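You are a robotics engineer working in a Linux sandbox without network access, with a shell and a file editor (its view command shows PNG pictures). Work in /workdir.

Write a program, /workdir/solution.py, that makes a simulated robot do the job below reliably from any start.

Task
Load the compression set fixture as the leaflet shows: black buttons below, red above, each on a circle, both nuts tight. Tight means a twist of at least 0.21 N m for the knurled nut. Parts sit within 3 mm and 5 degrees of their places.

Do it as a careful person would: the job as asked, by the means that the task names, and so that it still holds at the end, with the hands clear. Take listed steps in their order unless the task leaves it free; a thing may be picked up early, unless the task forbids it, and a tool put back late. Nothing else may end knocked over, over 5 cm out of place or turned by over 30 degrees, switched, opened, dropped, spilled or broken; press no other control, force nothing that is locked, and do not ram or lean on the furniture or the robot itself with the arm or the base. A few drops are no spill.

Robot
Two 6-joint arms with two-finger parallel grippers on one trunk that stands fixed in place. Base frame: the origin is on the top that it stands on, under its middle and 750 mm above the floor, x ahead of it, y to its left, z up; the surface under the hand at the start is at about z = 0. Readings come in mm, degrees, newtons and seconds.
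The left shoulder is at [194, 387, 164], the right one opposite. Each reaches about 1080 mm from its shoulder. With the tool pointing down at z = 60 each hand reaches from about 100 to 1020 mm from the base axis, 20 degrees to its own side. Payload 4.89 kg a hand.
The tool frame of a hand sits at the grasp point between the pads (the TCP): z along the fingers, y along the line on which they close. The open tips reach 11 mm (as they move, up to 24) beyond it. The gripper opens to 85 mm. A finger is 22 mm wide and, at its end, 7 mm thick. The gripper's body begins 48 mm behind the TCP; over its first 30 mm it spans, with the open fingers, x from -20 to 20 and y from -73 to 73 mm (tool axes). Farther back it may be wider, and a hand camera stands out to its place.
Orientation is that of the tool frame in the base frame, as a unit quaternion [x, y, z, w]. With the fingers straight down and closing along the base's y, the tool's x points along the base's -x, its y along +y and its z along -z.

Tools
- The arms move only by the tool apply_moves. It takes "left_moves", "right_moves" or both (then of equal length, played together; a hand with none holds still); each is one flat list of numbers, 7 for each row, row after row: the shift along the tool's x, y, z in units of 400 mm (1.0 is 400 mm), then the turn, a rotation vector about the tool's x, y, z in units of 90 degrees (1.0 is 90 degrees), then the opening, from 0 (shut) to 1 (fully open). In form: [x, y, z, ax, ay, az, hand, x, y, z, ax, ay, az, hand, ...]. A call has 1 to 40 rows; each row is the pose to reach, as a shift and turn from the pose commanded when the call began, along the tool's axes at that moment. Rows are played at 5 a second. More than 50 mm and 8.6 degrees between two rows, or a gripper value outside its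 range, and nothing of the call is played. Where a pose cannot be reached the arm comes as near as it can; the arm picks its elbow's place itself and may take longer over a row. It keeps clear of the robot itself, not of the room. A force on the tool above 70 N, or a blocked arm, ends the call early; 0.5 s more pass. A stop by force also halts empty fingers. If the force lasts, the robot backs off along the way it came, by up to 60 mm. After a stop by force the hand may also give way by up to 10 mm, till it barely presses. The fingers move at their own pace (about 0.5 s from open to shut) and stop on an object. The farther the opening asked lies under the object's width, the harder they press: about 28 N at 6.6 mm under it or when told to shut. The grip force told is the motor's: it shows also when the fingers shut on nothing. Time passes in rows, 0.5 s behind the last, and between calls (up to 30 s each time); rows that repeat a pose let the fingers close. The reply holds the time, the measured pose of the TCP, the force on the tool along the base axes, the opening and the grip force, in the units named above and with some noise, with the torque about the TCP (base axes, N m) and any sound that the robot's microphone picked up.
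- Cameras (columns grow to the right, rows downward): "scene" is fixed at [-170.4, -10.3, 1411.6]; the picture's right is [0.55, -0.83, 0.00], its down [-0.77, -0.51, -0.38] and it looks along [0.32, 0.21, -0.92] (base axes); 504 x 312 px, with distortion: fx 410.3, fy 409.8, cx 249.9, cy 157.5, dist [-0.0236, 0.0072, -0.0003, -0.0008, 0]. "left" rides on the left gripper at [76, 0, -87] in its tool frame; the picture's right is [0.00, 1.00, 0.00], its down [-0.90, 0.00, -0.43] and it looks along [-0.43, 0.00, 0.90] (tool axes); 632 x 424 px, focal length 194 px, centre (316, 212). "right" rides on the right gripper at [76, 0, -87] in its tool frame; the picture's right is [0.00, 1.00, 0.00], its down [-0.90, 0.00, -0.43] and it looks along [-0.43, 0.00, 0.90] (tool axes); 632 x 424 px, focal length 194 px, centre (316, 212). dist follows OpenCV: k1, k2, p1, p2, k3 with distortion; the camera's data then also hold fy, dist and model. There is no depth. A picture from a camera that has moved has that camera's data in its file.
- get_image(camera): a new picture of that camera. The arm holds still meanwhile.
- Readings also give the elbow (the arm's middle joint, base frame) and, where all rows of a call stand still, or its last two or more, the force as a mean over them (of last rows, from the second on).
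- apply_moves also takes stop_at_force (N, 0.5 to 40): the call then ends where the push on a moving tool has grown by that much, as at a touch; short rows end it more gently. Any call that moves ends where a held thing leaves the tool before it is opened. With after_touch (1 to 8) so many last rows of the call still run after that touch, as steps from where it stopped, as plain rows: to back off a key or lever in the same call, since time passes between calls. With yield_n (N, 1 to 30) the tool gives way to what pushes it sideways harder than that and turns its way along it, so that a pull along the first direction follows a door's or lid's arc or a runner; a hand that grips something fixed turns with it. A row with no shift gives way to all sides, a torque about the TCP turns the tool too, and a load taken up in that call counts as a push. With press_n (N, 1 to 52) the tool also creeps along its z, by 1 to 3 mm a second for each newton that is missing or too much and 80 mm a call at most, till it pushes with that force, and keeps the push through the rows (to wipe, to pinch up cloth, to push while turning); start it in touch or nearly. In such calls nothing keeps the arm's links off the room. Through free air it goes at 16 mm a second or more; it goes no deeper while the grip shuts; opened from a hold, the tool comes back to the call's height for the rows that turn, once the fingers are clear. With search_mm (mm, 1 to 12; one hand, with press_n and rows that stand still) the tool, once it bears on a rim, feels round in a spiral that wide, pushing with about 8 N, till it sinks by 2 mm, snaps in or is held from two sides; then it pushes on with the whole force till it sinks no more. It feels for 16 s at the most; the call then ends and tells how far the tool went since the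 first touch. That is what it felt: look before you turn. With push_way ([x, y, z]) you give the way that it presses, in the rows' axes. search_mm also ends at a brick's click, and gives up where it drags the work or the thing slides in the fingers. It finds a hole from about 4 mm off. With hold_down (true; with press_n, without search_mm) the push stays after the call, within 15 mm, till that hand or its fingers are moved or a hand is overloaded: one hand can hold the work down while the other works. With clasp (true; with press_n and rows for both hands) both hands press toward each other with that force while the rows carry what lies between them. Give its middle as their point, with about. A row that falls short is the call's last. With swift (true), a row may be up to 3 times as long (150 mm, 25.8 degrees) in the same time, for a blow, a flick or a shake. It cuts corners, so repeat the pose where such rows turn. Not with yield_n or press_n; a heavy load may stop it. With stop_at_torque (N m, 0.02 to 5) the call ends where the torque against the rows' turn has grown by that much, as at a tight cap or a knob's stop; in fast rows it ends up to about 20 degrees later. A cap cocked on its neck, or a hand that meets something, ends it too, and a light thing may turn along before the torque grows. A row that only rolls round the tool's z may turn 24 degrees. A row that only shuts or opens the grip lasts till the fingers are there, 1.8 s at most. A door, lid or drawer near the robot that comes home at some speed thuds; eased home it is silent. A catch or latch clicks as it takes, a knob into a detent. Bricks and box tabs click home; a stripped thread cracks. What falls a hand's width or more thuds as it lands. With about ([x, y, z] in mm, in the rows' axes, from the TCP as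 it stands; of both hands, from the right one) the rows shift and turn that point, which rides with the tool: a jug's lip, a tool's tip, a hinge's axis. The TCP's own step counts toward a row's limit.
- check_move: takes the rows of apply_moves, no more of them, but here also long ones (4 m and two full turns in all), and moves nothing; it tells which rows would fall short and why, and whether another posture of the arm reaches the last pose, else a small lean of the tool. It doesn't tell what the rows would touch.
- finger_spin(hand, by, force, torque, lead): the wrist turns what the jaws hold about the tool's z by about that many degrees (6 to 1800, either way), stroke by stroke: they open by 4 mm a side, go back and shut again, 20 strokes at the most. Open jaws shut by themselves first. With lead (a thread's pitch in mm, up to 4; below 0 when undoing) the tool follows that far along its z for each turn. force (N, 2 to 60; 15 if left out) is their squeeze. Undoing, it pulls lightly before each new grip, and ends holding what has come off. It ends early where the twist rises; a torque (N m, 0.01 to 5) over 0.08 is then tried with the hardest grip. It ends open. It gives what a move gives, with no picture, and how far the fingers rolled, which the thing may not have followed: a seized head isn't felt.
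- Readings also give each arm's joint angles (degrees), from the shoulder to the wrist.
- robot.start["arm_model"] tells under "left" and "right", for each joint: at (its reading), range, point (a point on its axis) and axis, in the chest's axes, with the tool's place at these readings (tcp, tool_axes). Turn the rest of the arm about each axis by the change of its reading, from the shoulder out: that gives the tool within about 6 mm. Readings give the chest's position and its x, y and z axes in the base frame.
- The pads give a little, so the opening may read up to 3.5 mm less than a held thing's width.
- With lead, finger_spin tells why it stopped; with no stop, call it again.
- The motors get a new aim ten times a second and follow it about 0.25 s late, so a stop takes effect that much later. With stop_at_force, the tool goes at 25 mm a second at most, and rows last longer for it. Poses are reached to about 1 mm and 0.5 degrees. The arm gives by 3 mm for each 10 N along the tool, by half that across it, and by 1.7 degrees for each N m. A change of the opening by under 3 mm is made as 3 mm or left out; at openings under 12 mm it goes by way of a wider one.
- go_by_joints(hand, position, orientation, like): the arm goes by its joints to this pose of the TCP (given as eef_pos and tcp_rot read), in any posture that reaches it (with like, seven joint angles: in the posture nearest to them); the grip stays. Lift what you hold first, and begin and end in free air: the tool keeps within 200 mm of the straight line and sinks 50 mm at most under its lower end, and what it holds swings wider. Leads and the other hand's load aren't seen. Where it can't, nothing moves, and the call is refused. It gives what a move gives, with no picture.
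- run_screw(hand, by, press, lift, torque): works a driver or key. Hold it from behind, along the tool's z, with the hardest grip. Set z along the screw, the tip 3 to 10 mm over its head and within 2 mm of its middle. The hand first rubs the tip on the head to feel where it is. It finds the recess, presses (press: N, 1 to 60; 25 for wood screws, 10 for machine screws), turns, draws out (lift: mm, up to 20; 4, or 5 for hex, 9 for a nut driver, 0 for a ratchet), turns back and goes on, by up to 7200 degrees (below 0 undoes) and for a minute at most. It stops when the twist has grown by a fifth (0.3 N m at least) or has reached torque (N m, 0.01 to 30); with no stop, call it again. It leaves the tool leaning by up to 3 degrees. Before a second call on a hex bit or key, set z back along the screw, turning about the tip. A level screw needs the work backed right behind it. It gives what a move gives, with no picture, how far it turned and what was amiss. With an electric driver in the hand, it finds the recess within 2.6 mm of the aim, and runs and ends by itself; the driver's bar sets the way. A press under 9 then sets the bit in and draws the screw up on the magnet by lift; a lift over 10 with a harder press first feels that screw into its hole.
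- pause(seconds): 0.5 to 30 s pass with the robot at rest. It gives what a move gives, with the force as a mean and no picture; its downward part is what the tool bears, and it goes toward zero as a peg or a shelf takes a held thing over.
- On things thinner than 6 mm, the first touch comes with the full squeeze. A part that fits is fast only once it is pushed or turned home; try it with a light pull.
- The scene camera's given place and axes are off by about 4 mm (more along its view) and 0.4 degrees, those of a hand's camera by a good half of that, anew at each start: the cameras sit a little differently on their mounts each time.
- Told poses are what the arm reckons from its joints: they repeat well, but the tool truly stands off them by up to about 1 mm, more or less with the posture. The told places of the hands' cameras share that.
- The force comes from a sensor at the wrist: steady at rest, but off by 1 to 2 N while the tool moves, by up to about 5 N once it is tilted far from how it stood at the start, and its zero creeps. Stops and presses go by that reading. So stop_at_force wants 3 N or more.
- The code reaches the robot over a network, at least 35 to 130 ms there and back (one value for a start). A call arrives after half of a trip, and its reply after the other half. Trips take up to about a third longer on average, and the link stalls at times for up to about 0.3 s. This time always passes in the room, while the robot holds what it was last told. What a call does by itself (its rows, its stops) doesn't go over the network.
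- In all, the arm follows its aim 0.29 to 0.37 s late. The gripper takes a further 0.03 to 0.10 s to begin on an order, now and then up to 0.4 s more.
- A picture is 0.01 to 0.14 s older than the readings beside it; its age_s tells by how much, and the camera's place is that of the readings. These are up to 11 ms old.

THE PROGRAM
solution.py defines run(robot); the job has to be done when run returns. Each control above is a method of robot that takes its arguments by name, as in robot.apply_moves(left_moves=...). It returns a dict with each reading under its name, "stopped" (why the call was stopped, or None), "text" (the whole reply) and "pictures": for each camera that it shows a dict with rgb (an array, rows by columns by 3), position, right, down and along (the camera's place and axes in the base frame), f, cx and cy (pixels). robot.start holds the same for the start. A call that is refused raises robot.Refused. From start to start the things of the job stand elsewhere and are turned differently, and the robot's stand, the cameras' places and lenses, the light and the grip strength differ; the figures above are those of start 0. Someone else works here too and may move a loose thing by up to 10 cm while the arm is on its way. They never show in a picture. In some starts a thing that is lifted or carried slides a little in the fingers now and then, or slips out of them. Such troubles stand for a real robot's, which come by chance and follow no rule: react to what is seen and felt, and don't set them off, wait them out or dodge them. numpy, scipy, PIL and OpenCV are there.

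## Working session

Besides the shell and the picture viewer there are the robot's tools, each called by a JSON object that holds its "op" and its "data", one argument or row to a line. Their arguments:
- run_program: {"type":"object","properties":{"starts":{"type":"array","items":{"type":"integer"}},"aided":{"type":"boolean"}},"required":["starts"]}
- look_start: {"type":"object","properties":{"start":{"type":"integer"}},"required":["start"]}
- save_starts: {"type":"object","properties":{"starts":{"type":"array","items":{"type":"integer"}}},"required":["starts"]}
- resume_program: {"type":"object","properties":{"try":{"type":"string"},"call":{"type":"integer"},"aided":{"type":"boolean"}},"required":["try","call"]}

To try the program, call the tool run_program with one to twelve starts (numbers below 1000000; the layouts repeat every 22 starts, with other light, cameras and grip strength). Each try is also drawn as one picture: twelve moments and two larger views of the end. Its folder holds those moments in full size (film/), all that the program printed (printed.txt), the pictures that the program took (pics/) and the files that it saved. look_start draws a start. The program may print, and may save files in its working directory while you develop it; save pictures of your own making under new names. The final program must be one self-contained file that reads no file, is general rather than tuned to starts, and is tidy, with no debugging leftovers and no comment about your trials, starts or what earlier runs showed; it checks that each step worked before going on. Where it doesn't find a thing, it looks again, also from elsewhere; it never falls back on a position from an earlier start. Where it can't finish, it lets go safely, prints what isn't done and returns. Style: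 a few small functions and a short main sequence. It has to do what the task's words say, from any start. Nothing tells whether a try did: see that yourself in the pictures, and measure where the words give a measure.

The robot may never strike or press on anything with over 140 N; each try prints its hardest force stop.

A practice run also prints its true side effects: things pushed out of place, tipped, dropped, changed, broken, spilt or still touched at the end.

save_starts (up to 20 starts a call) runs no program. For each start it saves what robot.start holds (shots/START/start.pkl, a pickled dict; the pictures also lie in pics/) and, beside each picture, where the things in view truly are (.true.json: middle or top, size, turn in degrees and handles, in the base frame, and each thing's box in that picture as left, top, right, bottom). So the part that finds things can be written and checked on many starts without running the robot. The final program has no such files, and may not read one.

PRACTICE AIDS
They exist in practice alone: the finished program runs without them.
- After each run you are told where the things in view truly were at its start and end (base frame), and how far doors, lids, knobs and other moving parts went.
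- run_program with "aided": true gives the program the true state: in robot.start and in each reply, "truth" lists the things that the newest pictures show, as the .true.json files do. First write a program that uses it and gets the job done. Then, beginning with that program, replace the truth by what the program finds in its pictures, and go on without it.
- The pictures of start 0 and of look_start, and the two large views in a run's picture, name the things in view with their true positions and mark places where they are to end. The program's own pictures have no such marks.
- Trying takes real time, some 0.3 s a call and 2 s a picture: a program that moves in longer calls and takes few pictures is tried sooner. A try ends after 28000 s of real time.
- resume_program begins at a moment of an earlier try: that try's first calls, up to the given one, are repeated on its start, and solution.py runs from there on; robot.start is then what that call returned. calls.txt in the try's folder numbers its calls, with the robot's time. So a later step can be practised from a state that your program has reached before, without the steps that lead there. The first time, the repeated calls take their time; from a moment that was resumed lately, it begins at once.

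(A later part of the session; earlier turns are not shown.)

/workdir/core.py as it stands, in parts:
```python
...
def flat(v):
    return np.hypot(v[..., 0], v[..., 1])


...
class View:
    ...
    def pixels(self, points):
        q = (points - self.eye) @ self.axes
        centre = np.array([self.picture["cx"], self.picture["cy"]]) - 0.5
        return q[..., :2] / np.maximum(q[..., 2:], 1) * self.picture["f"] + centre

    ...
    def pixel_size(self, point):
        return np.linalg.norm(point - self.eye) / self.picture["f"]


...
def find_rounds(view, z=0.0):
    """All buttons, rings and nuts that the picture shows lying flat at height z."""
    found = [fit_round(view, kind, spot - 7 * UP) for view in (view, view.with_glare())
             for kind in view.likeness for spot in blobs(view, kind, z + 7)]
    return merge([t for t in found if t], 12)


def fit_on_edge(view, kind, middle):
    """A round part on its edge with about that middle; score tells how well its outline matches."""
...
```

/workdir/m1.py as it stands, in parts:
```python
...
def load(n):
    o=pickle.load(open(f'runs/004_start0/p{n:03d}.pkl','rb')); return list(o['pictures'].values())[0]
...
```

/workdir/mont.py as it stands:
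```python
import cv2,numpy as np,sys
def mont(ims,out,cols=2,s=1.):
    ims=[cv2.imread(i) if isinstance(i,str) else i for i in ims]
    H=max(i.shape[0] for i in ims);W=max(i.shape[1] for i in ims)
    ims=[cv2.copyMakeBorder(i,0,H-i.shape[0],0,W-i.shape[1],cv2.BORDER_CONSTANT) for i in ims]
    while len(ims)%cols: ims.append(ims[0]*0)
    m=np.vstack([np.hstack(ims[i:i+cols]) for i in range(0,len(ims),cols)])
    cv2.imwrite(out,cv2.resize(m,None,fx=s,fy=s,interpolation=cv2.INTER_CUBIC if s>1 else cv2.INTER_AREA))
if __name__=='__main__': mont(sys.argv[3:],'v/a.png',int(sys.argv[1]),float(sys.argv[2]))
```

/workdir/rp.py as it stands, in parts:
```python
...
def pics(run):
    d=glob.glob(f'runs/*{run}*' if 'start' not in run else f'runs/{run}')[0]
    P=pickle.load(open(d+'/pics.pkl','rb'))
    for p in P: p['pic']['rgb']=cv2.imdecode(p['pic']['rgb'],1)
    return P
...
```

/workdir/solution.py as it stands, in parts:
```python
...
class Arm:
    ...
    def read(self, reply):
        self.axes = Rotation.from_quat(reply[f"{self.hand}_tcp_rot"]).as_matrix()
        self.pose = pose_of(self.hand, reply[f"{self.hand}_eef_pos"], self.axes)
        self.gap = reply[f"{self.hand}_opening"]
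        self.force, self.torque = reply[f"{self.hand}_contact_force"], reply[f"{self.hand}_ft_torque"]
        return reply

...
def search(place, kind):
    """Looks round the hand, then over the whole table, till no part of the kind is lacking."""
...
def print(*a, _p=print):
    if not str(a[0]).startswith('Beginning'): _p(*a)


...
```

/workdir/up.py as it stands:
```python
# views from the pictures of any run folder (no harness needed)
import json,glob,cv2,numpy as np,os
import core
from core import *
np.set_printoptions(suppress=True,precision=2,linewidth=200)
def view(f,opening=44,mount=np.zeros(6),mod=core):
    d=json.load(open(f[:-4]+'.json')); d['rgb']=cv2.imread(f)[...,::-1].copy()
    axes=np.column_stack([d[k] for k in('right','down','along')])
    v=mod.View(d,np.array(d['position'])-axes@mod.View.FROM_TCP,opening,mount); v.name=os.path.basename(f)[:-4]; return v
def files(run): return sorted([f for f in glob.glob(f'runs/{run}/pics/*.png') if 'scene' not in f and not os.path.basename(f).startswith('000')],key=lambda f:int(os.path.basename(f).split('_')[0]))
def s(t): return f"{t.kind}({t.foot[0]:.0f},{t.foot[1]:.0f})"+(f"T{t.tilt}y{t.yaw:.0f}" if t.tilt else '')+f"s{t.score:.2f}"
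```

{"op": "run_program", "data": {
  "starts": [237,239,241,34,23],
  "aided": true
}}

```text
start 237: the program ran to its end; ended at 1529 s after 824 calls; force stops 0; side effects: none; picture: runs/048_start237/film.png
truly, at the start (base frame, mm): fixture base middle [311.0, 358.0, 34.0], turned -96.0 degrees; set button middle [214.0, 283.0, 6.0], turned 16.0 degrees; set button middle [475.0, 84.0, 6.0], turned -9.0 degrees; set button middle [255.0, 204.0, 6.0], turned 145.0 degrees; spacer ring middle [458.0, 206.0, 5.0], turned 1.0 degrees; spacer ring middle [446.0, 467.0, 5.0], turned -148.0 degrees; platen middle [253.0, 647.0, 18.0], turned -124.0 degrees; set button middle [318.0, 29.0, 6.0], turned 164.0 degrees; set button middle [535.0, 36.0, 6.0], turned 23.0 degrees; set button middle [240.0, 140.0, 6.0], turned 112.0 degrees; spacer ring middle [83.0, 90.0, 5.0], turned -136.0 degrees; spacer ring middle [292.0, 109.0, 5.0], turned -34.0 degrees; platen middle [333.0, 593.0, 18.0], turned -124.0 degrees; knurled nut middle [435.0, 367.0, 9.0], turned 121.0 degrees; knurled nut middle [199.0, 442.0, 9.0], turned -122.0 degrees; rubber charge middle [380.0, -52.0, 6.0], turned -94.0 degrees
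truly, at the end (base frame, mm): fixture base middle [312.0, 358.0, 34.0], turned -96.0 degrees; spacer ring middle [303.0, 283.0, 22.0], turned -36.0 degrees; platen middle [312.0, 357.0, 54.0], turned -96.0 degrees; spacer ring middle [304.0, 282.0, 42.0], turned -96.0 degrees; platen middle [311.0, 358.0, 33.0], turned -96.0 degrees; knurled nut middle [303.0, 282.0, 74.0], turned 45.0 degrees; knurled nut middle [320.0, 433.0, 75.0], turned -137.0 degrees; guide pin middle [415.0, -226.0, 50.0], turned -90.0 degrees; leaflet middle [599.0, -360.0, 133.0], turned -90.0 degrees; core pin middle [415.0, -278.0, 26.0], turned -90.0 degrees; core pin middle [415.0, -330.0, 26.0], turned -90.0 degrees; guide pin middle [415.0, -434.0, 50.0], turned -90.0 degrees; core pin middle [415.0, -382.0, 26.0], turned -90.0 degrees; pin block middle [415.0, -330.0, 10.0], turned -90.0 degrees; mould base middle [290.0, -330.0, 12.0], turned -90.0 degrees; rubber charge middle [380.0, -140.0, 6.0], turned -85.0 degrees
loaded 14 sim 1529s calls 824 pics 123 real 1886s

start 239: the program ran to its end; ended at 1591 s after 949 calls; force stops 0; side effects: none; picture: runs/048_start239/film.png
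truly, at the start (base frame, mm): fixture base middle [290.0, 345.0, 34.0], turned -90.0 degrees; set button middle [125.0, 320.0, 6.0], turned 176.0 degrees; set button middle [370.0, 262.0, 6.0], turned -60.0 degrees; spacer ring middle [468.0, 350.0, 5.0], turned -166.0 degrees; spacer ring middle [522.0, 12.0, 5.0], turned -97.0 degrees; platen middle [291.0, 643.0, 18.0], turned -109.0 degrees; set button middle [299.0, 61.0, 6.0], turned 109.0 degrees; set button middle [388.0, 138.0, 6.0], turned -60.0 degrees; set button middle [348.0, 87.0, 6.0], turned -88.0 degrees; spacer ring middle [162.0, 371.0, 5.0], turned 158.0 degrees; platen middle [382.0, 612.0, 18.0], turned -109.0 degrees; knurled nut middle [316.0, 177.0, 9.0], turned -111.0 degrees; knurled nut middle [409.0, 425.0, 9.0], turned 17.0 degrees; rubber charge middle [380.0, -52.0, 6.0], turned -94.0 degrees; inner tube middle [310.0, -29.0, 12.0], turned -90.0 degrees; plate rest middle [337.0, 628.0, 7.0], turned -109.0 degrees
truly, at the end (base frame, mm): fixture base middle [289.0, 345.0, 34.0], turned -90.0 degrees; spacer ring middle [289.0, 269.0, 22.0], turned -98.0 degrees; platen middle [289.0, 345.0, 33.0], turned -89.0 degrees; spacer ring middle [289.0, 270.0, 42.0], turned 63.0 degrees; platen middle [288.0, 345.0, 54.0], turned -90.0 degrees; knurled nut middle [288.0, 421.0, 76.0], turned -86.0 degrees; knurled nut middle [289.0, 269.0, 74.0], turned -10.0 degrees; guide pin middle [415.0, -226.0, 50.0], turned -90.0 degrees; leaflet middle [599.0, -360.0, 133.0], turned -90.0 degrees; core pin middle [415.0, -278.0, 26.0], turned -90.0 degrees; core pin middle [415.0, -330.0, 26.0], turned -90.0 degrees; guide pin middle [415.0, -434.0, 50.0], turned -90.0 degrees; core pin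 middle [415.0, -382.0, 26.0], turned -90.0 degrees; pin block middle [415.0, -330.0, 10.0], turned -90.0 degrees; mould base middle [290.0, -330.0, 12.0], turned -90.0 degrees; rubber charge middle [380.0, -140.0, 6.0], turned -85.0 degrees
FAILED 4 no black lay within easy reach
FAILED 13 no nut lay within easy reach
loaded 14 sim 1591s calls 949 pics 186 real 1604s

start 241: the program ran to its end; ended at 1233 s after 765 calls; force stops 1, the hardest at 70 N; side effects: none; picture: runs/048_start241/film.png
truly, at the start (base frame, mm): fixture base middle [290.0, 245.0, 34.0], turned -90.0 degrees; set button middle [180.0, 77.0, 6.0], turned 99.0 degrees; set button middle [160.0, 313.0, 6.0], turned 48.0 degrees; set button middle [349.0, 85.0, 6.0], turned 3.0 degrees; spacer ring middle [468.0, 287.0, 5.0], turned -62.0 degrees; spacer ring middle [270.0, 112.0, 5.0], turned -146.0 degrees; platen middle [332.0, 507.0, 18.0], turned -91.0 degrees; set button middle [400.0, 238.0, 6.0], turned -35.0 degrees; set button middle [372.0, 311.0, 6.0], turned -149.0 degrees; set button middle [303.0, -52.0, 6.0], turned 47.0 degrees; spacer ring middle [271.0, 408.0, 5.0], turned -9.0 degrees; spacer ring middle [419.0, 136.0, 5.0], turned 64.0 degrees; platen middle [428.0, 506.0, 18.0], turned -91.0 degrees; knurled nut middle [265.0, 41.0, 9.0], turned -71.0 degrees; knurled nut middle [191.0, 448.0, 9.0], turned -137.0 degrees; leaflet middle [612.0, 197.0, 133.0], turned -90.0 degrees
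truly, at the end (base frame, mm): fixture base middle [291.0, 245.0, 34.0], turned -90.0 degrees; platen middle [291.0, 244.0, 54.0], turned 90.0 degrees; platen middle [291.0, 245.0, 33.0], turned 90.0 degrees; knurled nut middle [291.0, 169.0, 74.0], turned 165.0 degrees; knurled nut middle [291.0, 321.0, 75.0], turned 105.0 degrees; guide pin middle [415.0, -326.0, 50.0], turned -90.0 degrees; core pin middle [415.0, -378.0, 26.0], turned -90.0 degrees; leaflet middle [599.0, -460.0, 133.0], turned -90.0 degrees; rubber charge middle [380.0, -240.0, 6.0], turned -85.0 degrees; core pin middle [415.0, -430.0, 26.0], turned -90.0 degrees; inner tube middle [310.0, -265.0, 12.0], turned -90.0 degrees; pin block middle [415.0, -430.0, 10.0], turned -90.0 degrees; inner tube middle [310.0, -197.0, 12.0], turned -90.0 degrees; rubber charge middle [380.0, -152.0, 6.0], turned -94.0 degrees; core pin middle [415.0, -482.0, 26.0], turned -90.0 degrees; guide pin middle [415.0, -534.0, 50.0], turned -90.0 degrees
loaded 14 sim 1232s calls 765 pics 115 real 1263s

start 34: the program ran to its end; ended at 359 s after 222 calls; force stops 0; side effects: none; picture: runs/048_start34/film.png
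truly, at the start (base frame, mm): fixture base middle [150.0, 72.0, 34.0], turned 88.0 degrees; set button middle [230.0, -57.0, 6.0], turned 67.0 degrees; set button middle [426.0, 8.0, 6.0], turned -158.0 degrees; set button middle [316.0, 43.0, 6.0], turned 65.0 degrees; spacer ring middle [232.0, 273.0, 5.0], turned -75.0 degrees; spacer ring middle [303.0, 282.0, 5.0], turned 63.0 degrees; platen middle [262.0, 559.0, 18.0], turned -123.0 degrees; set button middle [189.0, 355.0, 6.0], turned 31.0 degrees; set button middle [264.0, 201.0, 6.0], turned 138.0 degrees; set button middle [324.0, 182.0, 6.0], turned -163.0 degrees; spacer ring middle [365.0, 126.0, 5.0], turned -166.0 degrees; spacer ring middle [389.0, 56.0, 5.0], turned -89.0 degrees; platen middle [343.0, 507.0, 18.0], turned -123.0 degrees; knurled nut middle [126.0, 228.0, 9.0], turned 49.0 degrees; knurled nut middle [309.0, 373.0, 9.0], turned 46.0 degrees; inner tube middle [310.0, -129.0, 12.0], turned -90.0 degrees
truly, at the end (base frame, mm): fixture base middle [150.0, 72.0, 34.0], turned 88.0 degrees; set button middle [426.0, 8.0, 6.0], turned -158.0 degrees; set button middle [316.0, 43.0, 6.0], turned 65.0 degrees; spacer ring middle [232.0, 273.0, 5.0], turned -75.0 degrees; spacer ring middle [303.0, 282.0, 5.0], turned 63.0 degrees; platen middle [262.0, 559.0, 18.0], turned -123.0 degrees; set button middle [189.0, 355.0, 6.0], turned 31.0 degrees; set button middle [264.0, 201.0, 6.0], turned 138.0 degrees; set button middle [324.0, 182.0, 6.0], turned -163.0 degrees; spacer ring middle [153.0, 148.0, 22.0], turned -155.0 degrees; platen middle [343.0, 507.0, 18.0], turned -123.0 degrees; knurled nut middle [126.0, 228.0, 9.0], turned 49.0 degrees; knurled nut middle [309.0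, 373.0, 9.0], turned 46.0 degrees; plate rest middle [302.0, 533.0, 7.0], turned -123.0 degrees; leaflet middle [597.0, 285.0, 133.0], turned -90.0 degrees
ution.py", line 1596, in run
    try: _run(spy)
         ~~~~^^^^^
  File "solution.py", line 1511, in run
    try: persist(place, load_next)
         ~~~~~~~^^^^^^^^^^^^^^^^^^
  File "solution.py", line 1322, in persist
    return work(place, *arguments)
  File "solution.py", line 1335, in load_next
    arm, lean = fetch(place, step)
                ~~~~~^^^^^^^^^^^^^
  File "solution.py", line 1551, in g
    try: r = f(*a, **k)
             ~^^^^^^^^^
  File "solution.py", line 1101, in fetch
    place.parts.remove(part)
    ~~~~~~~~~~~~~~~~~~^^^^^^
ValueError: list.remove(x): x not in list

loaded 1 sim 359s calls 222 pics 59 real 368s

start 23: the program ran to its end; ended at 1579 s after 1097 calls; force stops 0; side effects: none; picture: runs/048_start23/film.png
truly, at the start (base frame, mm): fixture base middle [211.0, 367.0, 34.0], turned -71.0 degrees; set button middle [216.0, 87.0, 6.0], turned -178.0 degrees; set button middle [556.0, 132.0, 6.0], turned -134.0 degrees; set button middle [335.0, 73.0, 6.0], turned 136.0 degrees; spacer ring middle [456.0, 346.0, 5.0], turned -45.0 degrees; spacer ring middle [450.0, 415.0, 5.0], turned 100.0 degrees; set button middle [331.0, 374.0, 6.0], turned 153.0 degrees; set button middle [114.0, 220.0, 6.0], turned 178.0 degrees; set button middle [401.0, 116.0, 6.0], turned 115.0 degrees; spacer ring middle [222.0, 219.0, 5.0], turned 27.0 degrees; spacer ring middle [384.0, 177.0, 5.0], turned -74.0 degrees; platen middle [310.0, 613.0, 18.0], turned -86.0 degrees; knurled nut middle [399.0, 403.0, 9.0], turned -88.0 degrees; knurled nut middle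 [434.0, 515.0, 9.0], turned -151.0 degrees; leaflet middle [606.0, 403.0, 133.0], turned -89.0 degrees; rubber charge middle [380.0, -52.0, 6.0], turned -94.0 degrees
truly, at the end (base frame, mm): fixture base middle [211.0, 367.0, 34.0], turned -71.0 degrees; spacer ring middle [236.0, 296.0, 22.0], turned 15.0 degrees; platen middle [211.0, 367.0, 54.0], turned 109.0 degrees; platen middle [211.0, 368.0, 33.0], turned 109.0 degrees; knurled nut middle [235.0, 295.0, 74.0], turned -117.0 degrees; knurled nut middle [186.0, 439.0, 76.0], turned 136.0 degrees; plate rest middle [265.0, 613.0, 7.0], turned -85.0 degrees; leaflet middle [606.0, 403.0, 133.0], turned -89.0 degrees; guide pin middle [415.0, -226.0, 50.0], turned -90.0 degrees; leaflet middle [599.0, -360.0, 133.0], turned -90.0 degrees; core pin middle [415.0, -278.0, 26.0], turned -90.0 degrees; core pin middle [415.0, -330.0, 26.0], turned -90.0 degrees; guide pin middle [415.0, -434.0, 50.0], turned -90.0 degrees; core pin middle [415.0, -382.0, 26.0], turned -90.0 degrees; pin block middle [415.0, -330.0, 10.0], turned -90.0 degrees; mould base middle [290.0, -330.0, 12.0], turned -90.0 degrees
loaded 14 sim 1579s calls 1097 pics 122 real 1626s
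```

```bash
cd /workdir && cp final_v2.py solution.py; cat > t53.py <<'E'
import sys,re,pickle,glob,numpy as np
for d in sorted(sum([glob.glob(f'runs/{r}*') for r in sys.argv[1:]],[])):
    P=pickle.load(open(d+'/pics.pkl','rb')); L=open(d+'/log.txt').read().split('\n'); print('#####',d); line=''; want=None
    for i,l in enumerate(L):
        s=re.sub(r' +',' ',l.strip())
        if s.startswith('====='):
            print(line); kind=s.split()[2]; pos=np.array([float(x) for x in re.search(r'\[(.*?)\]',s)[1].split()]); line=f"{i+1} {kind} {pos[:3].astype(int)}"; want=kind; first=True
        elif s.startswith('!!'):
            w=s[11:]
            if first_skip:=('did not stay' in w and locals().get('first')): first=False; continue
            line+=' | '+re.sub(r'^(a|no) \S+ ','',w)[:16]
        elif s.startswith(('FAILED','Trace')): line+=f' **{s[:6]}@{i+1}**'
        elif s.startswith('> rescue') and '->' not in s: line+=' R'
        elif s.startswith('> search'): line+=' S'
        elif 'above 70' in s or 'too hard' in s: line+=f' **HARD@{i+1}**'
        m=re.search(r'#\d+ pic (\d+)',s)
        if m and want and P[int(m[1])]['truth']:
            t=[f"{q['name'].split()[-1]}{[int(x) for x in q['centre']]}t{q['tilt']:.0f}" for q in P[int(m[1])]['truth'] if q.get('tilt',0)>8 and 'leaflet' not in q['name']]
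            if t: line+=' '+' '.join(t); want=None
    print(line)
E
python3 t53.py 048 | cut -c1-260; grep -n "70" runs/048_start241/log.txt | grep -i "force\|stop" | grep -v stop_at_force | head -3 | cut -c1-330
```

```text
##### runs/048_start23

75 ring [465 351  66]
169 ring [238 192  60]
272 black [335  73 125] button[334, 67, 15]t90
422 black [281 228 125] | did not stay in  button[195, 193, 6]t180
576 black [200 309 125] button[159, 310, 6]t180
831 ring [265 443 129]
934 red [411 116  66]
997 red [189 339 139]
1066 red [331 374  65] button[348, 373, 6]t180 | did not stay in  | did not stay in 
1263 nut [339 323 148] nut[355, 353, 9]t180 S | did not stay in 
1451 nut [238 456 158] | did not stay in 
##### runs/048_start237

76 ring [433 431 125]
138 ring [341 213 125] S
207 black [307 317 125] | button is off it button[266, 375, 100]t11
313 black [255 203  65]
381 black [270 312 125] button[264, 363, 99]t12
502 ring [378 337  65] ring[375, 328, 12]t90
602 ring [421 285  65] | did not stay in  ring[404, 194, 5]t180
682 red [519  70 127] ring[319, 433, 42]t180
741 red [240 139  65] ring[319, 433, 42]t180
800 red [317  28  65] ring[319, 433, 42]t180
919 nut [436 367  65] ring[319, 433, 42]t180
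1003 nut [246 436 137] ring[319, 433, 42]t180 nut[235, 445, 9]t180 | does not take it
##### runs/048_start239

73 ring [467 349  66] | did not stay in 
153 ring [369 394 125] ring[349, 431, 12]t90
212 black [369 261  65] ring[349, 431, 12]t90
270 black [139 179 125] button[166, 191, 6]t180 ring[349, 431, 12]t90
389 black [291 366 125] button[292, 372, 29]t29 ring[349, 431, 12]t90 S | lay within easy  | lay within easy  | lay within easy  | lay within easy  | lay within easy  | lay within easy  | lay within easy  | lay within easy  | lay within easy  | lay within easy
613 ring [172 365  67] ring[349, 431, 12]t90 ring[176, 358, 5]t180 R | lay within easy 
790 ring [390 271  65] ring[290, 269, 43]t172
884 red [388 138  65] ring[290, 270, 42]t180
942 red [289 345 143] ring[290, 270, 42]t180
1101 nut [338 308 156] ring[290, 270, 42]t180
1244 nut [287 421 138] ring[289, 270, 42]t180 S | lay within easy  S | lay within easy  | lay within easy  | lay within easy  | lay within easy  | lay within easy  | lay within easy  | lay within easy  | lay within easy  | lay within easy  | lay within easy  *
##### runs/048_start241
 | did not stay in 
95 ring [418 136 125] ring[479, 230, 5]t180
161 ring [322 276 125] ring[324, 278, 98]t12
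231 black [326 140 125]
285 black [180  77  65]
355 black [159 313  66]
472 ring [393 286  66]
534 ring [289 403 125]
603 red [400 238  65]
661 red [300 207 140]
812 nut [274  66 134] nut[351, 79, 9]t180
950 nut [201 445  66] nut[202, 396, 9]t180 | did not stay in  | did not stay in  | did not stay in 
##### runs/048_start34

77 ring [336  95 125]
139 ring [154 147 125] S **Traceb@268**
944:    #580 t920 r4  [194.6, 447.5, 43.8] [165.  -11.9  -0. ] F [0.5, -1.1, 2.0] T [0.09, -0.05, -0.04] w 15.7 0.0  stops so far: 1, the hardest at 70 N stopped in row 1 (right hand): the force on the tool passed its limit at 70 N (the readings are from after the stop)
945:    #581 t922 r4  [194.5, 447.4, 43.6] [165.  -11.9   0.1] F [-0.1, -0.4, 0.7] T [0.06, -0.04, -0.02] w 42.8 0.1  stops so far: 1, the hardest at 70 N
947:  #582 t923 r3  [197.8, 446.4, 51.8] [165.  -11.9   0.1] F [0.6, -0.6, -0.8] T [0.09, 0.09, -0.06] w 42.8 0.0  stops so far: 1, the hardest at 70 N
```

```bash
cd /workdir && cat lg.py rp.py; python3 lg.py 048_start241 930 950 170; echo; python3 lg.py 048_start34 139 268 150 | grep -v "find_on_edge.*()" | grep -v "^ *#.* [lr][0-9]" | head -70
```

```text
import sys,re,glob
# lg.py RUN from to : compact log lines
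L=open(glob.glob(f'runs/{sys.argv[1]}*')[0]+'/log.txt').read().split('\n')
for i in range(int(sys.argv[2])-1,min(int(sys.argv[3]),len(L))):
    s=re.sub(r' +',' ',L[i].strip())
    for a,b in(("'stop_at_force': ","F"),("'stop_at_torque': ","Q"),("stopped in row","STOP"),(" (left hand)",""),(" (right hand)",""),("the torque against the turn grew by as much as was asked","torque"),(", ",",")): s=s.replace(a,b)
    print(i+1,s[:int(sys.argv[4]) if len(sys.argv)>4 else 170])
import pickle,cv2,sys,glob,numpy as np
from mont import mont
def pics(run):
    d=glob.glob(f'runs/*{run}*' if 'start' not in run else f'runs/{run}')[0]
    P=pickle.load(open(d+'/pics.pkl','rb'))
    for p in P: p['pic']['rgb']=cv2.imdecode(p['pic']['rgb'],1)
    return P
if __name__=='__main__':
    # rp.py RUN crop|full cols scale idx...
    P=pics(sys.argv[1]); ims=[]
    for i in map(int,sys.argv[5:]):
        im=P[i]['pic']['rgb'][...,::-1]
        im=(im[140:320,216:416] if sys.argv[2]=='crop' else im).copy()
        cv2.putText(im,str(i),(3,12),0,0.4,(0,0,255)); ims.append(im)
    mont(ims,'v/a.png',int(sys.argv[3]),float(sys.argv[4]))
def recal(run):
    """pictures of a run with mount/base redone by the present code; p['view'], p['B']"""
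    import core
    P=pics(run); M={};B={}
    for h in('left','right'):
        C=[p for p in P if p['hand']==h and 'calibrate' in [n for n,_ in p['stack']]]
        r=C and core.adjust_camera([core.View(p['pic'],p['pose'][:3],p['gap'],np.zeros(6)) for p in C],core.Thing(**C[0]['base']))
        M[h],B[h]=r if r else (np.zeros(6),None)
    for p in P:
        p['mount']=M[p['hand']]; p['B']=B[p['hand']]; p['names']=[n for n,_ in p['stack']]
    return P
def view(p):
    import core
    return core.View(p['pic'],p['pose'][:3],p['gap'],p['mount'])
930 #572 t907 l22 [-350.0,668.2,433.4] [165.1 -0.5 0.1] F [-0.1,-0.6,0.0] T [0.1,-0.02,0.0] w 42.8 0.2
931 < park True
932 < reaches True
933 > hover right ([193.14 447.01 26.74 165. -12. 0. ],[193.21 447.48 26.74 180. -12. 0. ],[192.96 446.57 26.74 150. -12. 0. ],[192.68 446.2 26.74 135. -12. 0. ])
934 #575 t912 r15 [450.6,129.9,241.4] [95.4 -6.6 -0.2] F [0.3,-0.6,0.6] T [0.07,0.06,-0.01] w 42.8 0.1
935 #576 t915 r15 [209.7,442.9,106.2] [165.1 -12. -0.3] F [0.8,0.1,0.5] T [0.0,0.1,-0.01] w 42.8 0.1
936 < hover [193.14 447.01 26.74 165. -12. 0. ]
937 > look_closely right nut[191.4 447.48 0. ]y0.0
938 #577 pic 98 ([291.0,245.0,34.0],-90.0) ([291.0,169.0,74.0],165.0) ([191.0,448.0,9.0],-137.0)
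939 < look_closely nut[191.16 447.91 0. ]y0.0
940 > hover right ([192.91 447.44 26.74 165. -12. 0. ]) -> [192.91 447.44 26.74 165. -12. 0. ]
941 > feel_for_collar right nut[191.16 447.91 0. ]y0.0 [192.91 447.44 26.74 165. -12. 0. ]
942 #578 t917 r4 [197.7,446.0,63.9] [165. -12.3 0.1] F [0.9,-0.3,1.1] T [0.03,0.08,-0.02] w 42.8 0.0
943 #579 t919 r8 {F8} [193.4,446.9,39.5] [165. -12.3 0.1] F [0.6,-1.1,1.2] T [0.15,0.03,-0.04] w 42.8 0.1
944 #580 t920 r4 [194.6,447.5,43.8] [165. -11.9 -0. ] F [0.5,-1.1,2.0] T [0.09,-0.05,-0.04] w 15.7 0.0 stops so far: 1,the hardest at 70 N STOP 1: the force on the tool passe
945 #581 t922 r4 [194.5,447.4,43.6] [165. -11.9 0.1] F [-0.1,-0.4,0.7] T [0.06,-0.04,-0.02] w 42.8 0.1 stops so far: 1,the hardest at 70 N
946 < feel_for_collar None
947 #582 t923 r3 [197.8,446.4,51.8] [165. -11.9 0.1] F [0.6,-0.6,-0.8] T [0.09,0.09,-0.06] w 42.8 0.0 stops so far: 1,the hardest at 70 N
948 #583 t925 r8 {F8} [193.0,447.5,27.2] [165. -11.9 -0. ] F [0.5,-1.1,0.9] T [0.14,0.06,-0.05] w 42.8 0.1 stops so far: 1,the hardest at 70 N
949 #584 t927 r4 [193.1,447.3,27.4] [165.1 -12.3 -0.2] F [0.4,-1.1,0.9] T [0.14,0.01,-0.06] w 30.8 20.8 stops so far: 1,the hardest at 70 N
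950 ===== DROP nut near [201. 445. 66. 165. -12. -0.]

139 ===== DROP ring near [154. 147. 125. -77. -0. -0.]
140 #111 t175 l14 [154.3,147.2,122.7] [-77.2 -0.5 -0.2] F [0.6,0.0,0.3] T [0.01,0.08,0.01] w 16.0 0.0
141 #112 t176 l1 [154.3,147.2,122.7] [-77.2 -0.5 -0.2] F [0.3,0.2,0.2] T [-0.03,0.03,0.0] w 16.0 0.0
142 !! TROUBLE a ring did not stay in the hand
143 > regroup
144 #113 t177 l4 [154.3,147.2,122.7] [-77.2 -0.5 -0.2] F [0.5,0.1,0.4] T [-0.01,0.05,0.0] w 27.2 0.0
145 #114 t179 l4 [153.9,148.5,170.1] [-77.2 -0.5 -0.2] F [-0.2,-0.1,-0.7] T [0.01,-0.07,-0.03] w 27.2 0.1
146 #115 pic 26
147 > find_on_edge ring list5 -> (ring[299.01 279.89 0. ]y15.0T90s0.95)
148 < regroup None
149 > fetch (ring,76.00,17.00)
150 > search ring
151 #116 pic 27
152 > find_on_edge ring list5 -> (ring[299.03 279.91 0. ]y15.0T90s0.95)
153 #118 t185 l17 [198.1,158.2,119.8] [12.6 0.2 0. ] F [0.2,0.0,0.1] T [0.01,-0.01,0.01] w 27.2 0.0
154 #119 pic 28
156 #121 t190 l16 [147.9,143.3,124.9] [-91.1 -0.1 0.2] F [0.7,-0.5,0.3] T [0.08,0.07,0.02] w 27.2 0.0
157 #122 t194 l15 [110.0,138.6,120.2] [-167.1 0.1 -0.2] F [0.2,0.0,0.0] T [0.01,0.0,0.01] w 27.2 0.1
158 #123 pic 29
160 #125 t200 l18 [163.2,104.3,119.4] [-77.4 -0.1 -0.3] F [-0.2,0.6,0.2] T [-0.09,-0.03,0.01] w 27.2 0.1
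161 #126 pic 30
162 > find_on_edge ring list5 -> (ring[298.18 277.64 0. ]y30.0T90s0.97)
163 #128 t204 l16 [152.9,155.4,125.5] [26.7 -0.3 0.2] F [0.4,-0.4,-0.6] T [0.06,0.05,0.01] w 27.2 0.1
164 #129 t208 l15 [144.3,192.6,119.9] [102.6 0.4 -0. ] F [0.1,-0.2,0.0] T [0.02,-0.01,0.0] w 27.2 0.0
165 #130 pic 31
166 > find_on_edge ring (red[265.28 200.74 0. ]y0.0,red[325.33 181.29 0. ]y0.0,nut[127.04 227.33 0. ]y0.0) -> (ring[299.26 275.62 0. ]y50.0T90s0.97)
167 #132 t212 l13 [171.6,151.0,124.9] [21.9 -0.1 0.3] F [0.2,-0.3,-0.1] T [0.04,0.02,0.01] w 27.2 0.0
168 #133 t216 l12 [192.3,124.6,119.9] [-32.4 -0.1 0. ] F [0.5,-0.4,0.0] T [0.06,0.07,0.0] w 27.2 0.1
169 #134 pic 32
170 > find_on_edge ring (ring[232.47 272.52 0. ]y0.0,nut[126.7 227.4 0. ]y0.0,red[189.93 354.66 0. ]y0.0,red[265.09 200.67 0. ]y0.0) -> (ring[297.65 277.3
171 #136 t221 l18 [129.6,110.0,120.7] [-122.4 -0.1 -0.2] F [-0.1,-0.2,0.7] T [0.03,-0.04,0.0] w 27.2 0.1
172 #137 pic 33
174 #139 t227 l22 [389.5,451.1,219.0] [-0.1 0.1 -0.2] F [-0.1,-0.5,0.1] T [0.09,-0.06,0.0] w 84.8 0.1
175 #140 pic 34
177 #142 t231 l8 [379.2,619.4,220.1] [ 0.3 -0.2 -0.1] F [0.6,-0.7,0.1] T [0.1,0.05,0.02] w 84.8 0.0
178 #143 pic 35
180 #145 t236 l12 [170.7,660.3,220.3] [59.8 0. 0. ] F [0.7,-0.1,-0.2] T [0.05,0.1,-0.01] w 84.8 0.0
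181 #146 pic 36
183 > park left
184 #148 t243 l22 [-351.5,668.7,430.7] [164.9 -0. -0.3] F [0.4,-0.1,0.0] T [0.03,0.05,-0.01] w 84.8 0.0
185 < park True
186 #150 t247 r14 [529.5,80.3,330.4] [ 0.1 -0.1 0.2] F [0.8,-0.5,0.0] T [0.09,0.1,0.0] w 85.1 0.1
187 #151 pic 37
188 > find_on_edge ring list8 -> (ring[304.31 278.58 0. ]y125.0T90s0.92)
189 #153 t252 r9 [350.6,19.8,220.3] [ 0.1 0.1 -0.2] F [1.1,0.1,0.4] T [0.02,0.15,0.01] w 85.1 0.0
190 #154 pic 38
191 > find_on_edge ring list13 -> (ring[231.51 266.56 0. ]y95.0T90s0.97,ring[301.51 275.56 0. ]y80.0T90s0.97)
192 #156 t255 r8 [190.1,60.5,220.5] [-0.5 -0.2 0.2] F [0.9,0.4,0.5] T [-0.04,0.12,0.02] w 85.1 0.0
193 #157 pic 39
194 > find_on_edge ring list9 -> (ring[297.79 277.42 0. ]y45.0T90s0.97,ring[227.79 268.42 0. ]y55.0T90s0.97)
195 #159 t260 r8 [198.8,240.3,219.1] [ 0.1 0.2 -0.3] F [0.2,-0.4,0.4] T [0.05,0.01,0.0] w 85.1 0.0
196 #160 pic 40
197 > find_on_edge ring list6 -> (ring[297.24 281.5 0. ]y15.0T90s0.93)
198 #162 t265 r8 [370.4,290.2,220.8] [0.2 0.1 0. ] F [0.2,-1.0,0.1] T [0.12,0.01,0.01] w 85.1 0.0
199 #163 pic 41
201 #165 t271 r11 [559.3,129.6,279.8] [50.1 -0.3 -0.2] F [-0.3,0.0,-0.1] T [0.0,-0.04,-0.01] w 85.1 0.0
202 #166 pic 42
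203 > find_on_edge ring list6 -> (ring[306.68 276.96 0. ]y135.0T90s0.98,ring[236.68 267.96 0. ]y140.0T90s0.97)
204 #168 t275 r9 [379.6,70.5,170.4] [49.9 0.2 0.2] F [0.7,0.4,0.7] T [-0.03,0.11,0.01] w 85.1 0.0
205 #169 pic 43
207 #171 t279 r8 [220.2,110.1,169.9] [49.9 0. -0.1] F [1.2,-0.1,0.3] T [0.04,0.15,0.0] w 85.1 0.1
208 #172 pic 44
209 > find_on_edge ring list7 -> (ring[298.24 276.13 0. ]y50.0T90s0.96,ring[229.24 267.13 0. ]y75.0T90s0.97)
210 #174 t283 r8 [229.1,290.1,170.8] [49.9 -0.1 0.2] F [0.6,-0.9,0.1] T [0.14,0.08,0.0] w 85.1 0.1
211 #175 pic 45
212 > find_on_edge ring list8 -> (ring[298.42 280.71 0. ]y25.0T90s0.91)
213 #177 t286 r8 [400.2,340.5,170.2] [49.9 -0.1 -0.2] F [0.5,-0.6,-0.3] T [0.09,0.06,-0.01] w 85.1 0.0
214 #178 pic 46
216 > park right
217 #180 t294 r23 [440.0,-286.2,398.7] [0.1 0.1 0.2] F [0.5,-0.3,0.0] T [0.06,0.08,-0.01] w 85.1 0.0
```

```bash
cd /workdir && python3 lg.py 048_start34 255 268 170 | cut -c1-150;  python3 lg.py 048_start239 389 425 200 | grep -v "^[0-9]* #.* [lr][0-9]"; cat > t54.py <<'E'
import sys,numpy as np,cv2,core,core_old
from rp import pics,view
from mont import mont
from up import s
P=pics('048_start34'); ims=[]
for i in (26,30,31,38,42,44):
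    p=P[i]; v=view(p); c=np.array([303,282,0.])
    print(i,[s(t) for t in core.find_rounds(v) if core.flat(t.foot-c)<20],round(core.flat(v.eye-c)),round(v.eye[2]),s(core.fit_on_edge(v,'ring',c+12*core.UP)))
    u,w=v.pixels(c); h=int(40/v.pixel_size(c)); ims.append(cv2.resize(cv2.getRectSubPix(p['pic']['rgb'][...,::-1].copy(),(2*h,2*h),(float(u),float(w))),(200,200),interpolation=cv2.INTER_CUBIC))
P=pics('048_start239')
L=open('runs/048_start239/log.txt').read().split('\n')[389:440]; I=[int(l.split('pic')[1].split()[0]) for l in L if ' pic ' in l][:6]
for i in I:
    p=P[i]; v=view(p); c=np.array([292,365,29.]); u,w=v.pixels(c); h=int(60/v.pixel_size(c)); ims.append(cv2.resize(cv2.getRectSubPix(p['pic']['rgb'][...,::-1].copy(),(2*h,2*h),(float(u),float(w))),(200,200),interpolation=cv2.INTER_CUBIC))
print([(t['centre'],t['tilt']) for t in p['truth'] if 'button' in t['name'] and abs(t['centre'][0]-290)<30])
mont(ims,'v/a.png',6)
E
python3 t54.py
```

```text
255 #217 t352 r8 [400.3,239.9,170.3] [-49.8 0.2 0.1] F [-0.1,-0.6,0.1] T [0.08,-0.02,0.0] w 85.1 0.1
256 #218 pic 57
257 > find_on_edge ring list5 -> ()
258 < search None
259 > reaches ring[153.49 147.05 17. ]y87.8 right (0.00,0.00) -> True
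260 > hover right list8
261 #221 t359 r18 [303.1,282.1,105.6] [45. -0.1 -0. ] F [0.3,-0.3,0.5] T [0.06,0.04,0.03] w 35.3 0.1
262 < hover [302.41 282.1 25.47 45. 0. 0. ]
263 > look_closely right ring[302.41 282.1 0. ]y0.0
264 #222 pic 58
265 > find_on_edge ring list5 -> (ring[300.88 281.19 0. ]y50.0T90s0.82)
266 < look_closely ring[302.49 282.35 0. ]y0.0
267 > hover right ([302.49 282.35 25.47 45. 0. 0. ]) -> [302.49 282.35 25.47 45. 0. 0. ]
268 Traceback (most recent call last):
389 ===== DROP black near [291. 366. 125. 90. -12. 0.]
392 !! TROUBLE a black did not stay in the hand
393 > regroup
396 #261 pic 46
397 > find_on_edge black (ring[162.46 369.8 0. ]y0.0,nut[409.24 424.73 0. ]y0.0) -> ()
398 < regroup None
399 > fetch (black,40.00,17.00)
400 > search black
401 #262 pic 47
402 > find_on_edge black (ring[162.46 369.74 0. ]y0.0,nut[409.25 424.73 0. ]y0.0) -> ()
404 #265 pic 48
405 > find_on_edge black (nut[315.96 177.72 0. ]y0.0,ring[162.98 370.09 0. ]y0.0) -> ()
408 #269 pic 49
409 > find_on_edge black (nut[315.78 176.59 0. ]y0.0) -> ()
411 #272 pic 50
412 > find_on_edge black (ring[162.48 370.16 0. ]y0.0,nut[409.21 425.14 0. ]y0.0) -> ()
415 #276 pic 51
416 > find_on_edge black (ring[161.99 370.49 0. ]y0.0,nut[408.45 425.1 0. ]y0.0) -> (black[289.58 246.25 0. ]y0.0T90s0.93)
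417 < search None
418 > rescue black -> None
419 !! TROUBLE no black lay within easy reach
420 > regroup
423 #279 pic 52
424 < regroup None
425 > fetch (black,40.00,17.00)
26 ['ring(304,281)s0.60'] 178 256 ring(299,280)T90y15s0.95
30 ['ring(304,281)s0.67'] 189 206 ring(298,278)T90y30s0.97
31 ['ring(304,281)s0.47'] 215 207 ring(299,275)T90y55s0.96
38 ['ring(302,282)s0.39'] 264 310 ring(301,276)T90y80s0.97
42 ['ring(302,282)s0.38'] 296 369 ring(306,278)T90y135s0.98
44 ['ring(302,283)s0.31'] 266 260 ring(298,276)T90y45s0.96
[([292.0, 372.0, 29.0], 29), ([290.0, 305.0, 23.0], 0), ([290.0, 344.0, 23.0], 0), ([299.0, 61.0, 6.0], 0)]
```

View /workdir/v/a.png

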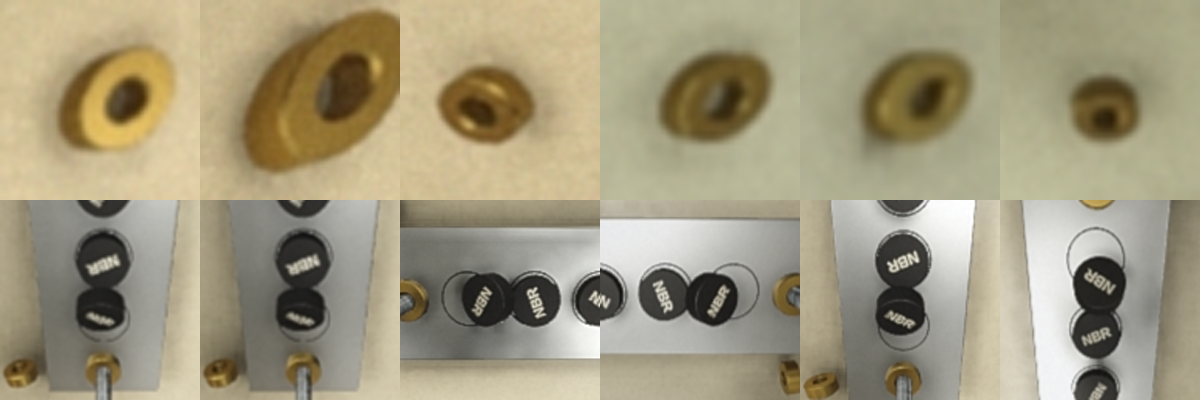

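```bash
cd /workdir && for r in 048_start241 048_start23 048_start237; do grep -n -B9 "TROUBLE" runs/$r/log.txt | awk '/tip_over|turn_up|set_aside/{f=1} f{print} /TROUBLE/{f=0}' | sed 's/  */ /g; s/F \[.*\] w/w/; s/stops so far: 1, the hardest at 70 N//' | cut -c1-170; done | head -60; python3 lg.py 048_start23 1100 1420 140 | grep "TROUBLE\|tip_over\|look_closely\|turn_up"
```

```text
1001- < tip_over nut[405. 255. 0.]y-75.0T90s0.34
1002- > tip_over right nut[405. 255. 0.]y-75.0T90s0.34
1003- #623 t990 r1 [398.0, 280.7, 54.7] [-75. -30.1 0.2] w 42.3 0.0 
1004- #624 t994 r15 [415.6, 217.3, 43.6] [-75.5 60. -0.3] w 42.3 0.0 
1005- #625 t996 r8 {'stop_at_force': 8} [409.2, 239.3, 29.5] [-74.3 60.3 0.5] w 42.3 0.1 
1006- #626 t998 r4 [409.1, 239.2, 29.9] [-74.4 60.3 0.4] w 24.4 0.8 
1007: !! TROUBLE a nut did not stay in the hand
1055- < tip_over nut[405. 225. 0.]y-75.0T90s0.36
1056- > tip_over right nut[405. 225. 0.]y-75.0T90s0.36
1057- #663 t1057 r1 [397.6, 251.1, 54.9] [-75.2 -29.7 0.4] w 42.3 0.0 
1058- #664 t1061 r15 [414.3, 187.3, 43.3] [-75.3 59.8 -0.1] w 42.3 0.0 
1059- #665 t1063 r8 {'stop_at_force': 8} [409.2, 209.2, 29.2] [-75.2 60.2 -0.5] w 42.3 0.1 
1060- #666 t1065 r4 [409.3, 209.2, 29.2] [-75.2 60.2 -0.5] w 24.4 0.1 
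1061: !! TROUBLE a nut did not stay in the hand
1115- < tip_over red[330. 345. 0.]y-45.0T90s0.37
1116- > tip_over right red[330. 345. 0.]y-45.0T90s0.37
1117- #757 t1036 r1 [316.0, 356.5, 46.9] [-45.1 -29.7 0.3] w 38.8 0.1 right hand out of reach, approached as far as the arm can: row 1 (row 1: the arm would meet the robo
1118- #758 t1040 r15 [358.4, 318.0, 41.7] [-45.7 60. -0.7] w 38.8 0.1 
1119- #759 t1042 r8 {'stop_at_force': 8} [340.8, 333.1, 28.5] [-44.9 60. 0.2] w 38.4 0.1 
1120- #760 t1044 r4 [340.9, 333.1, 28.5] [-44.9 60. 0.2] w 20.5 0.0 
1121: !! TROUBLE a red did not stay in the hand
1104 !! TROUBLE a nut did not stay in the hand
1115 > look_closely left nut[403.23 289.96 0. ]y0.0
1117 < look_closely nut[404.07 290.64 0. ]y0.0
1132 > turn_up left (0.00,0.00)
1142 > tip_over left nut[405. 285. 0.]y75.0T180s0.37
1151 < tip_over nut[405. 285. 0.]y75.0T90s0.37
1152 > tip_over left nut[405. 285. 0.]y75.0T90s0.37
1161 < tip_over nut[405. 285. 0.]y75.0
1162 < turn_up None
1173 > look_closely left nut[405.1 284.48 0. ]y0.0
1175 < look_closely nut[405.82 283.67 0. ]y0.0
1220 > look_closely left nut[315.19 176.84 0. ]y0.0
1222 < look_closely nut[315.2 176.93 0. ]y0.0
1247 !! TROUBLE a nut did not stay in the hand
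1360 !! TROUBLE no nut lay within easy reach
1398 !! TROUBLE no nut lay within easy reach
1406 !! TROUBLE no nut lay within easy reach
1414 !! TROUBLE no nut lay within easy reach
```

```bash
cd /workdir && python3 lg.py 048_start241 984 1025 200 | sed 's/F \[.*\] w/w/; s/stops so far.*//' | grep -v "find_on_edge.*()" | cut -c1-140 | head -36; python3 lg.py 048_start23 1105 1128 260 | sed 's/F \[.*\] w/w/' | cut -c1-220
```

```text
984 #606 t964 r19 [403.4,257.1,105.7] [-75. -0.5 0.1] w 31.6 26.5 
985 < hover [404.4 257.37 25.7 -75. -0.14 -0.08]
986 #611 t966 r4 [404.6,257.6,47.8] [-75. -0.1 -0.2] w 31.6 25.9 
987 > lower right [404.4 257.37 25.7 -75. -0.14 -0.08]
988 #612 t967 r5 {F8} [404.6,257.5,37.9] [-75. -0.1 -0.2] w 31.6 26.2 
989 #613 t970 r15 {F5} [404.4,257.5,25.5] [-75. -0.1 -0.1] w 31.6 25.8 
990 < lower None
991 #614 t972 r4 [404.4,257.5,25.5] [-75. -0.1 -0.2] w 42.8 0.0 
992 > tip_over right nut[405. 255. 0.]y-75.0T180s0.34
993 #615 t973 r1 [404.5,258.1,51.8] [-75. 0. 0.] w 42.8 0.1 
994 #616 t976 r11 [415.3,217.0,35.2] [-75.2 60. -0.2] w 42.8 0.1 
995 #617 t978 r8 {F8} [408.8,239.1,22.8] [-75.1 59.9 -0.1] w 42.8 0.1 
996 #618 t980 r4 [408.7,239.0,23.0] [-75.4 59.9 -0.2] w 31.1 26.2 
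997 #619 t981 r1 [408.8,239.5,48.2] [-74.2 60.1 0.5] w 31.1 26.3 
998 #620 t984 r15 [401.5,267.9,51.4] [-74.9 -29.7 -0.1] w 30.8 25.2 
999 #621 t988 r14 {F5} [401.6,267.9,32.8] [-75. -30.1 0.2] w 30.8 25.6 
1000 #622 t989 r4 [401.6,268.0,32.8] [-75. -30.1 0.2] w 42.3 0.0 
1001 < tip_over nut[405. 255. 0.]y-75.0T90s0.34
1002 > tip_over right nut[405. 255. 0.]y-75.0T90s0.34
1003 #623 t990 r1 [398.0,280.7,54.7] [-75. -30.1 0.2] w 42.3 0.0 
1004 #624 t994 r15 [415.6,217.3,43.6] [-75.5 60. -0.3] w 42.3 0.0 
1005 #625 t996 r8 {F8} [409.2,239.3,29.5] [-74.3 60.3 0.5] w 42.3 0.1 
1006 #626 t998 r4 [409.1,239.2,29.9] [-74.4 60.3 0.4] w 24.4 0.8 
1007 !! TROUBLE a nut did not stay in the hand
1008 > regroup
1009 #627 t1000 r4 [409.1,239.2,29.9] [-74. 59.9 0.8] w 35.6 0.1 
1010 #628 t1001 r4 [426.3,172.8,69.4] [-74.1 59.8 0.8] w 35.6 0.0 
1011 #629 pic 102
1012 < regroup None
1013 > fetch (nut,76.00,66.00)
1014 > reaches nut[291.65 320.21 66. ]y89.9 right (0.00,0.00) -> True
1015 > hover right list8
1016 #632 t1006 r13 [418.4,204.3,125.7] [-8.6 27.3 0.6] w 43.7 0.1 
1017 #633 t1010 r13 [407.7,230.6,104.3] [45.2 0. -0.1] w 43.7 0.1 
1018 < hover [408.06 230.85 24.97 45. 0. 0. ]
1019 > look_closely right nut[408.06 230.85 0. ]y0.0
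1105 > regroup
1106 #687 t1164 l4 [288.7,269.1,171.9] [75.6 0.2 -0.1] w 34.8 0.1
1107 #688 t1166 l3 [288.7,269.1,171.9] [75.6 0.2 -0.1] w 34.8 0.1
1108 #689 pic 126
1109 < regroup None
1110 > fetch (nut,-76.00,66.00)
1111 > reaches nut[289.32 268.7 66. ]y90.6 left (0.00,0.00) -> True
1112 > hover left list8
1113 #692 t1171 l11 [402.8,289.1,104.5] [30. -0.2 0.2] w 42.8 0.1
1114 < hover [403.23 289.96 24.97 30. 0. 0. ]
1115 > look_closely left nut[403.23 289.96 0. ]y0.0
1116 #693 pic 127
1117 < look_closely nut[404.07 290.64 0. ]y0.0
1118 > hover left ([404.07 290.64 24.97 30. 0. 0. ]) -> [404.07 290.64 24.97 30. 0. 0. ]
1119 > feel_for_collar left nut[404.07 290.64 0. ]y0.0 [404.07 290.64 24.97 30. 0. 0. ]
1120 #694 t1173 l3 [404.4,290.1,63.0] [30. 0.3 0.1] w 42.8 0.1
1121 #695 t1175 l8 {F8} [404.0,291.1,36.9] [30. -0.3 -0.2] w 42.8 0.0
1122 #696 t1177 l4 [404.0,291.1,37.0] [30. -0.3 -0.2] w 20.8 18.1
1123 #697 t1179 l4 [404.0,291.1,37.0] [30. -0.3 -0.2] w 43.2 0.0
1124 #698 t1180 l4 [404.0,291.1,105.8] [30. 0.2 0.1] w 43.2 0.0
1125 #699 pic 128
1126 < feel_for_collar None
1127 #700 t1182 l4 [404.0,290.3,50.2] [30. 0.2 0.1] w 43.2 0.0
1128 #701 t1184 l8 {F8} [404.7,290.7,25.3] [29.5 -0.3 0.2] w 43.2 0.1
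```

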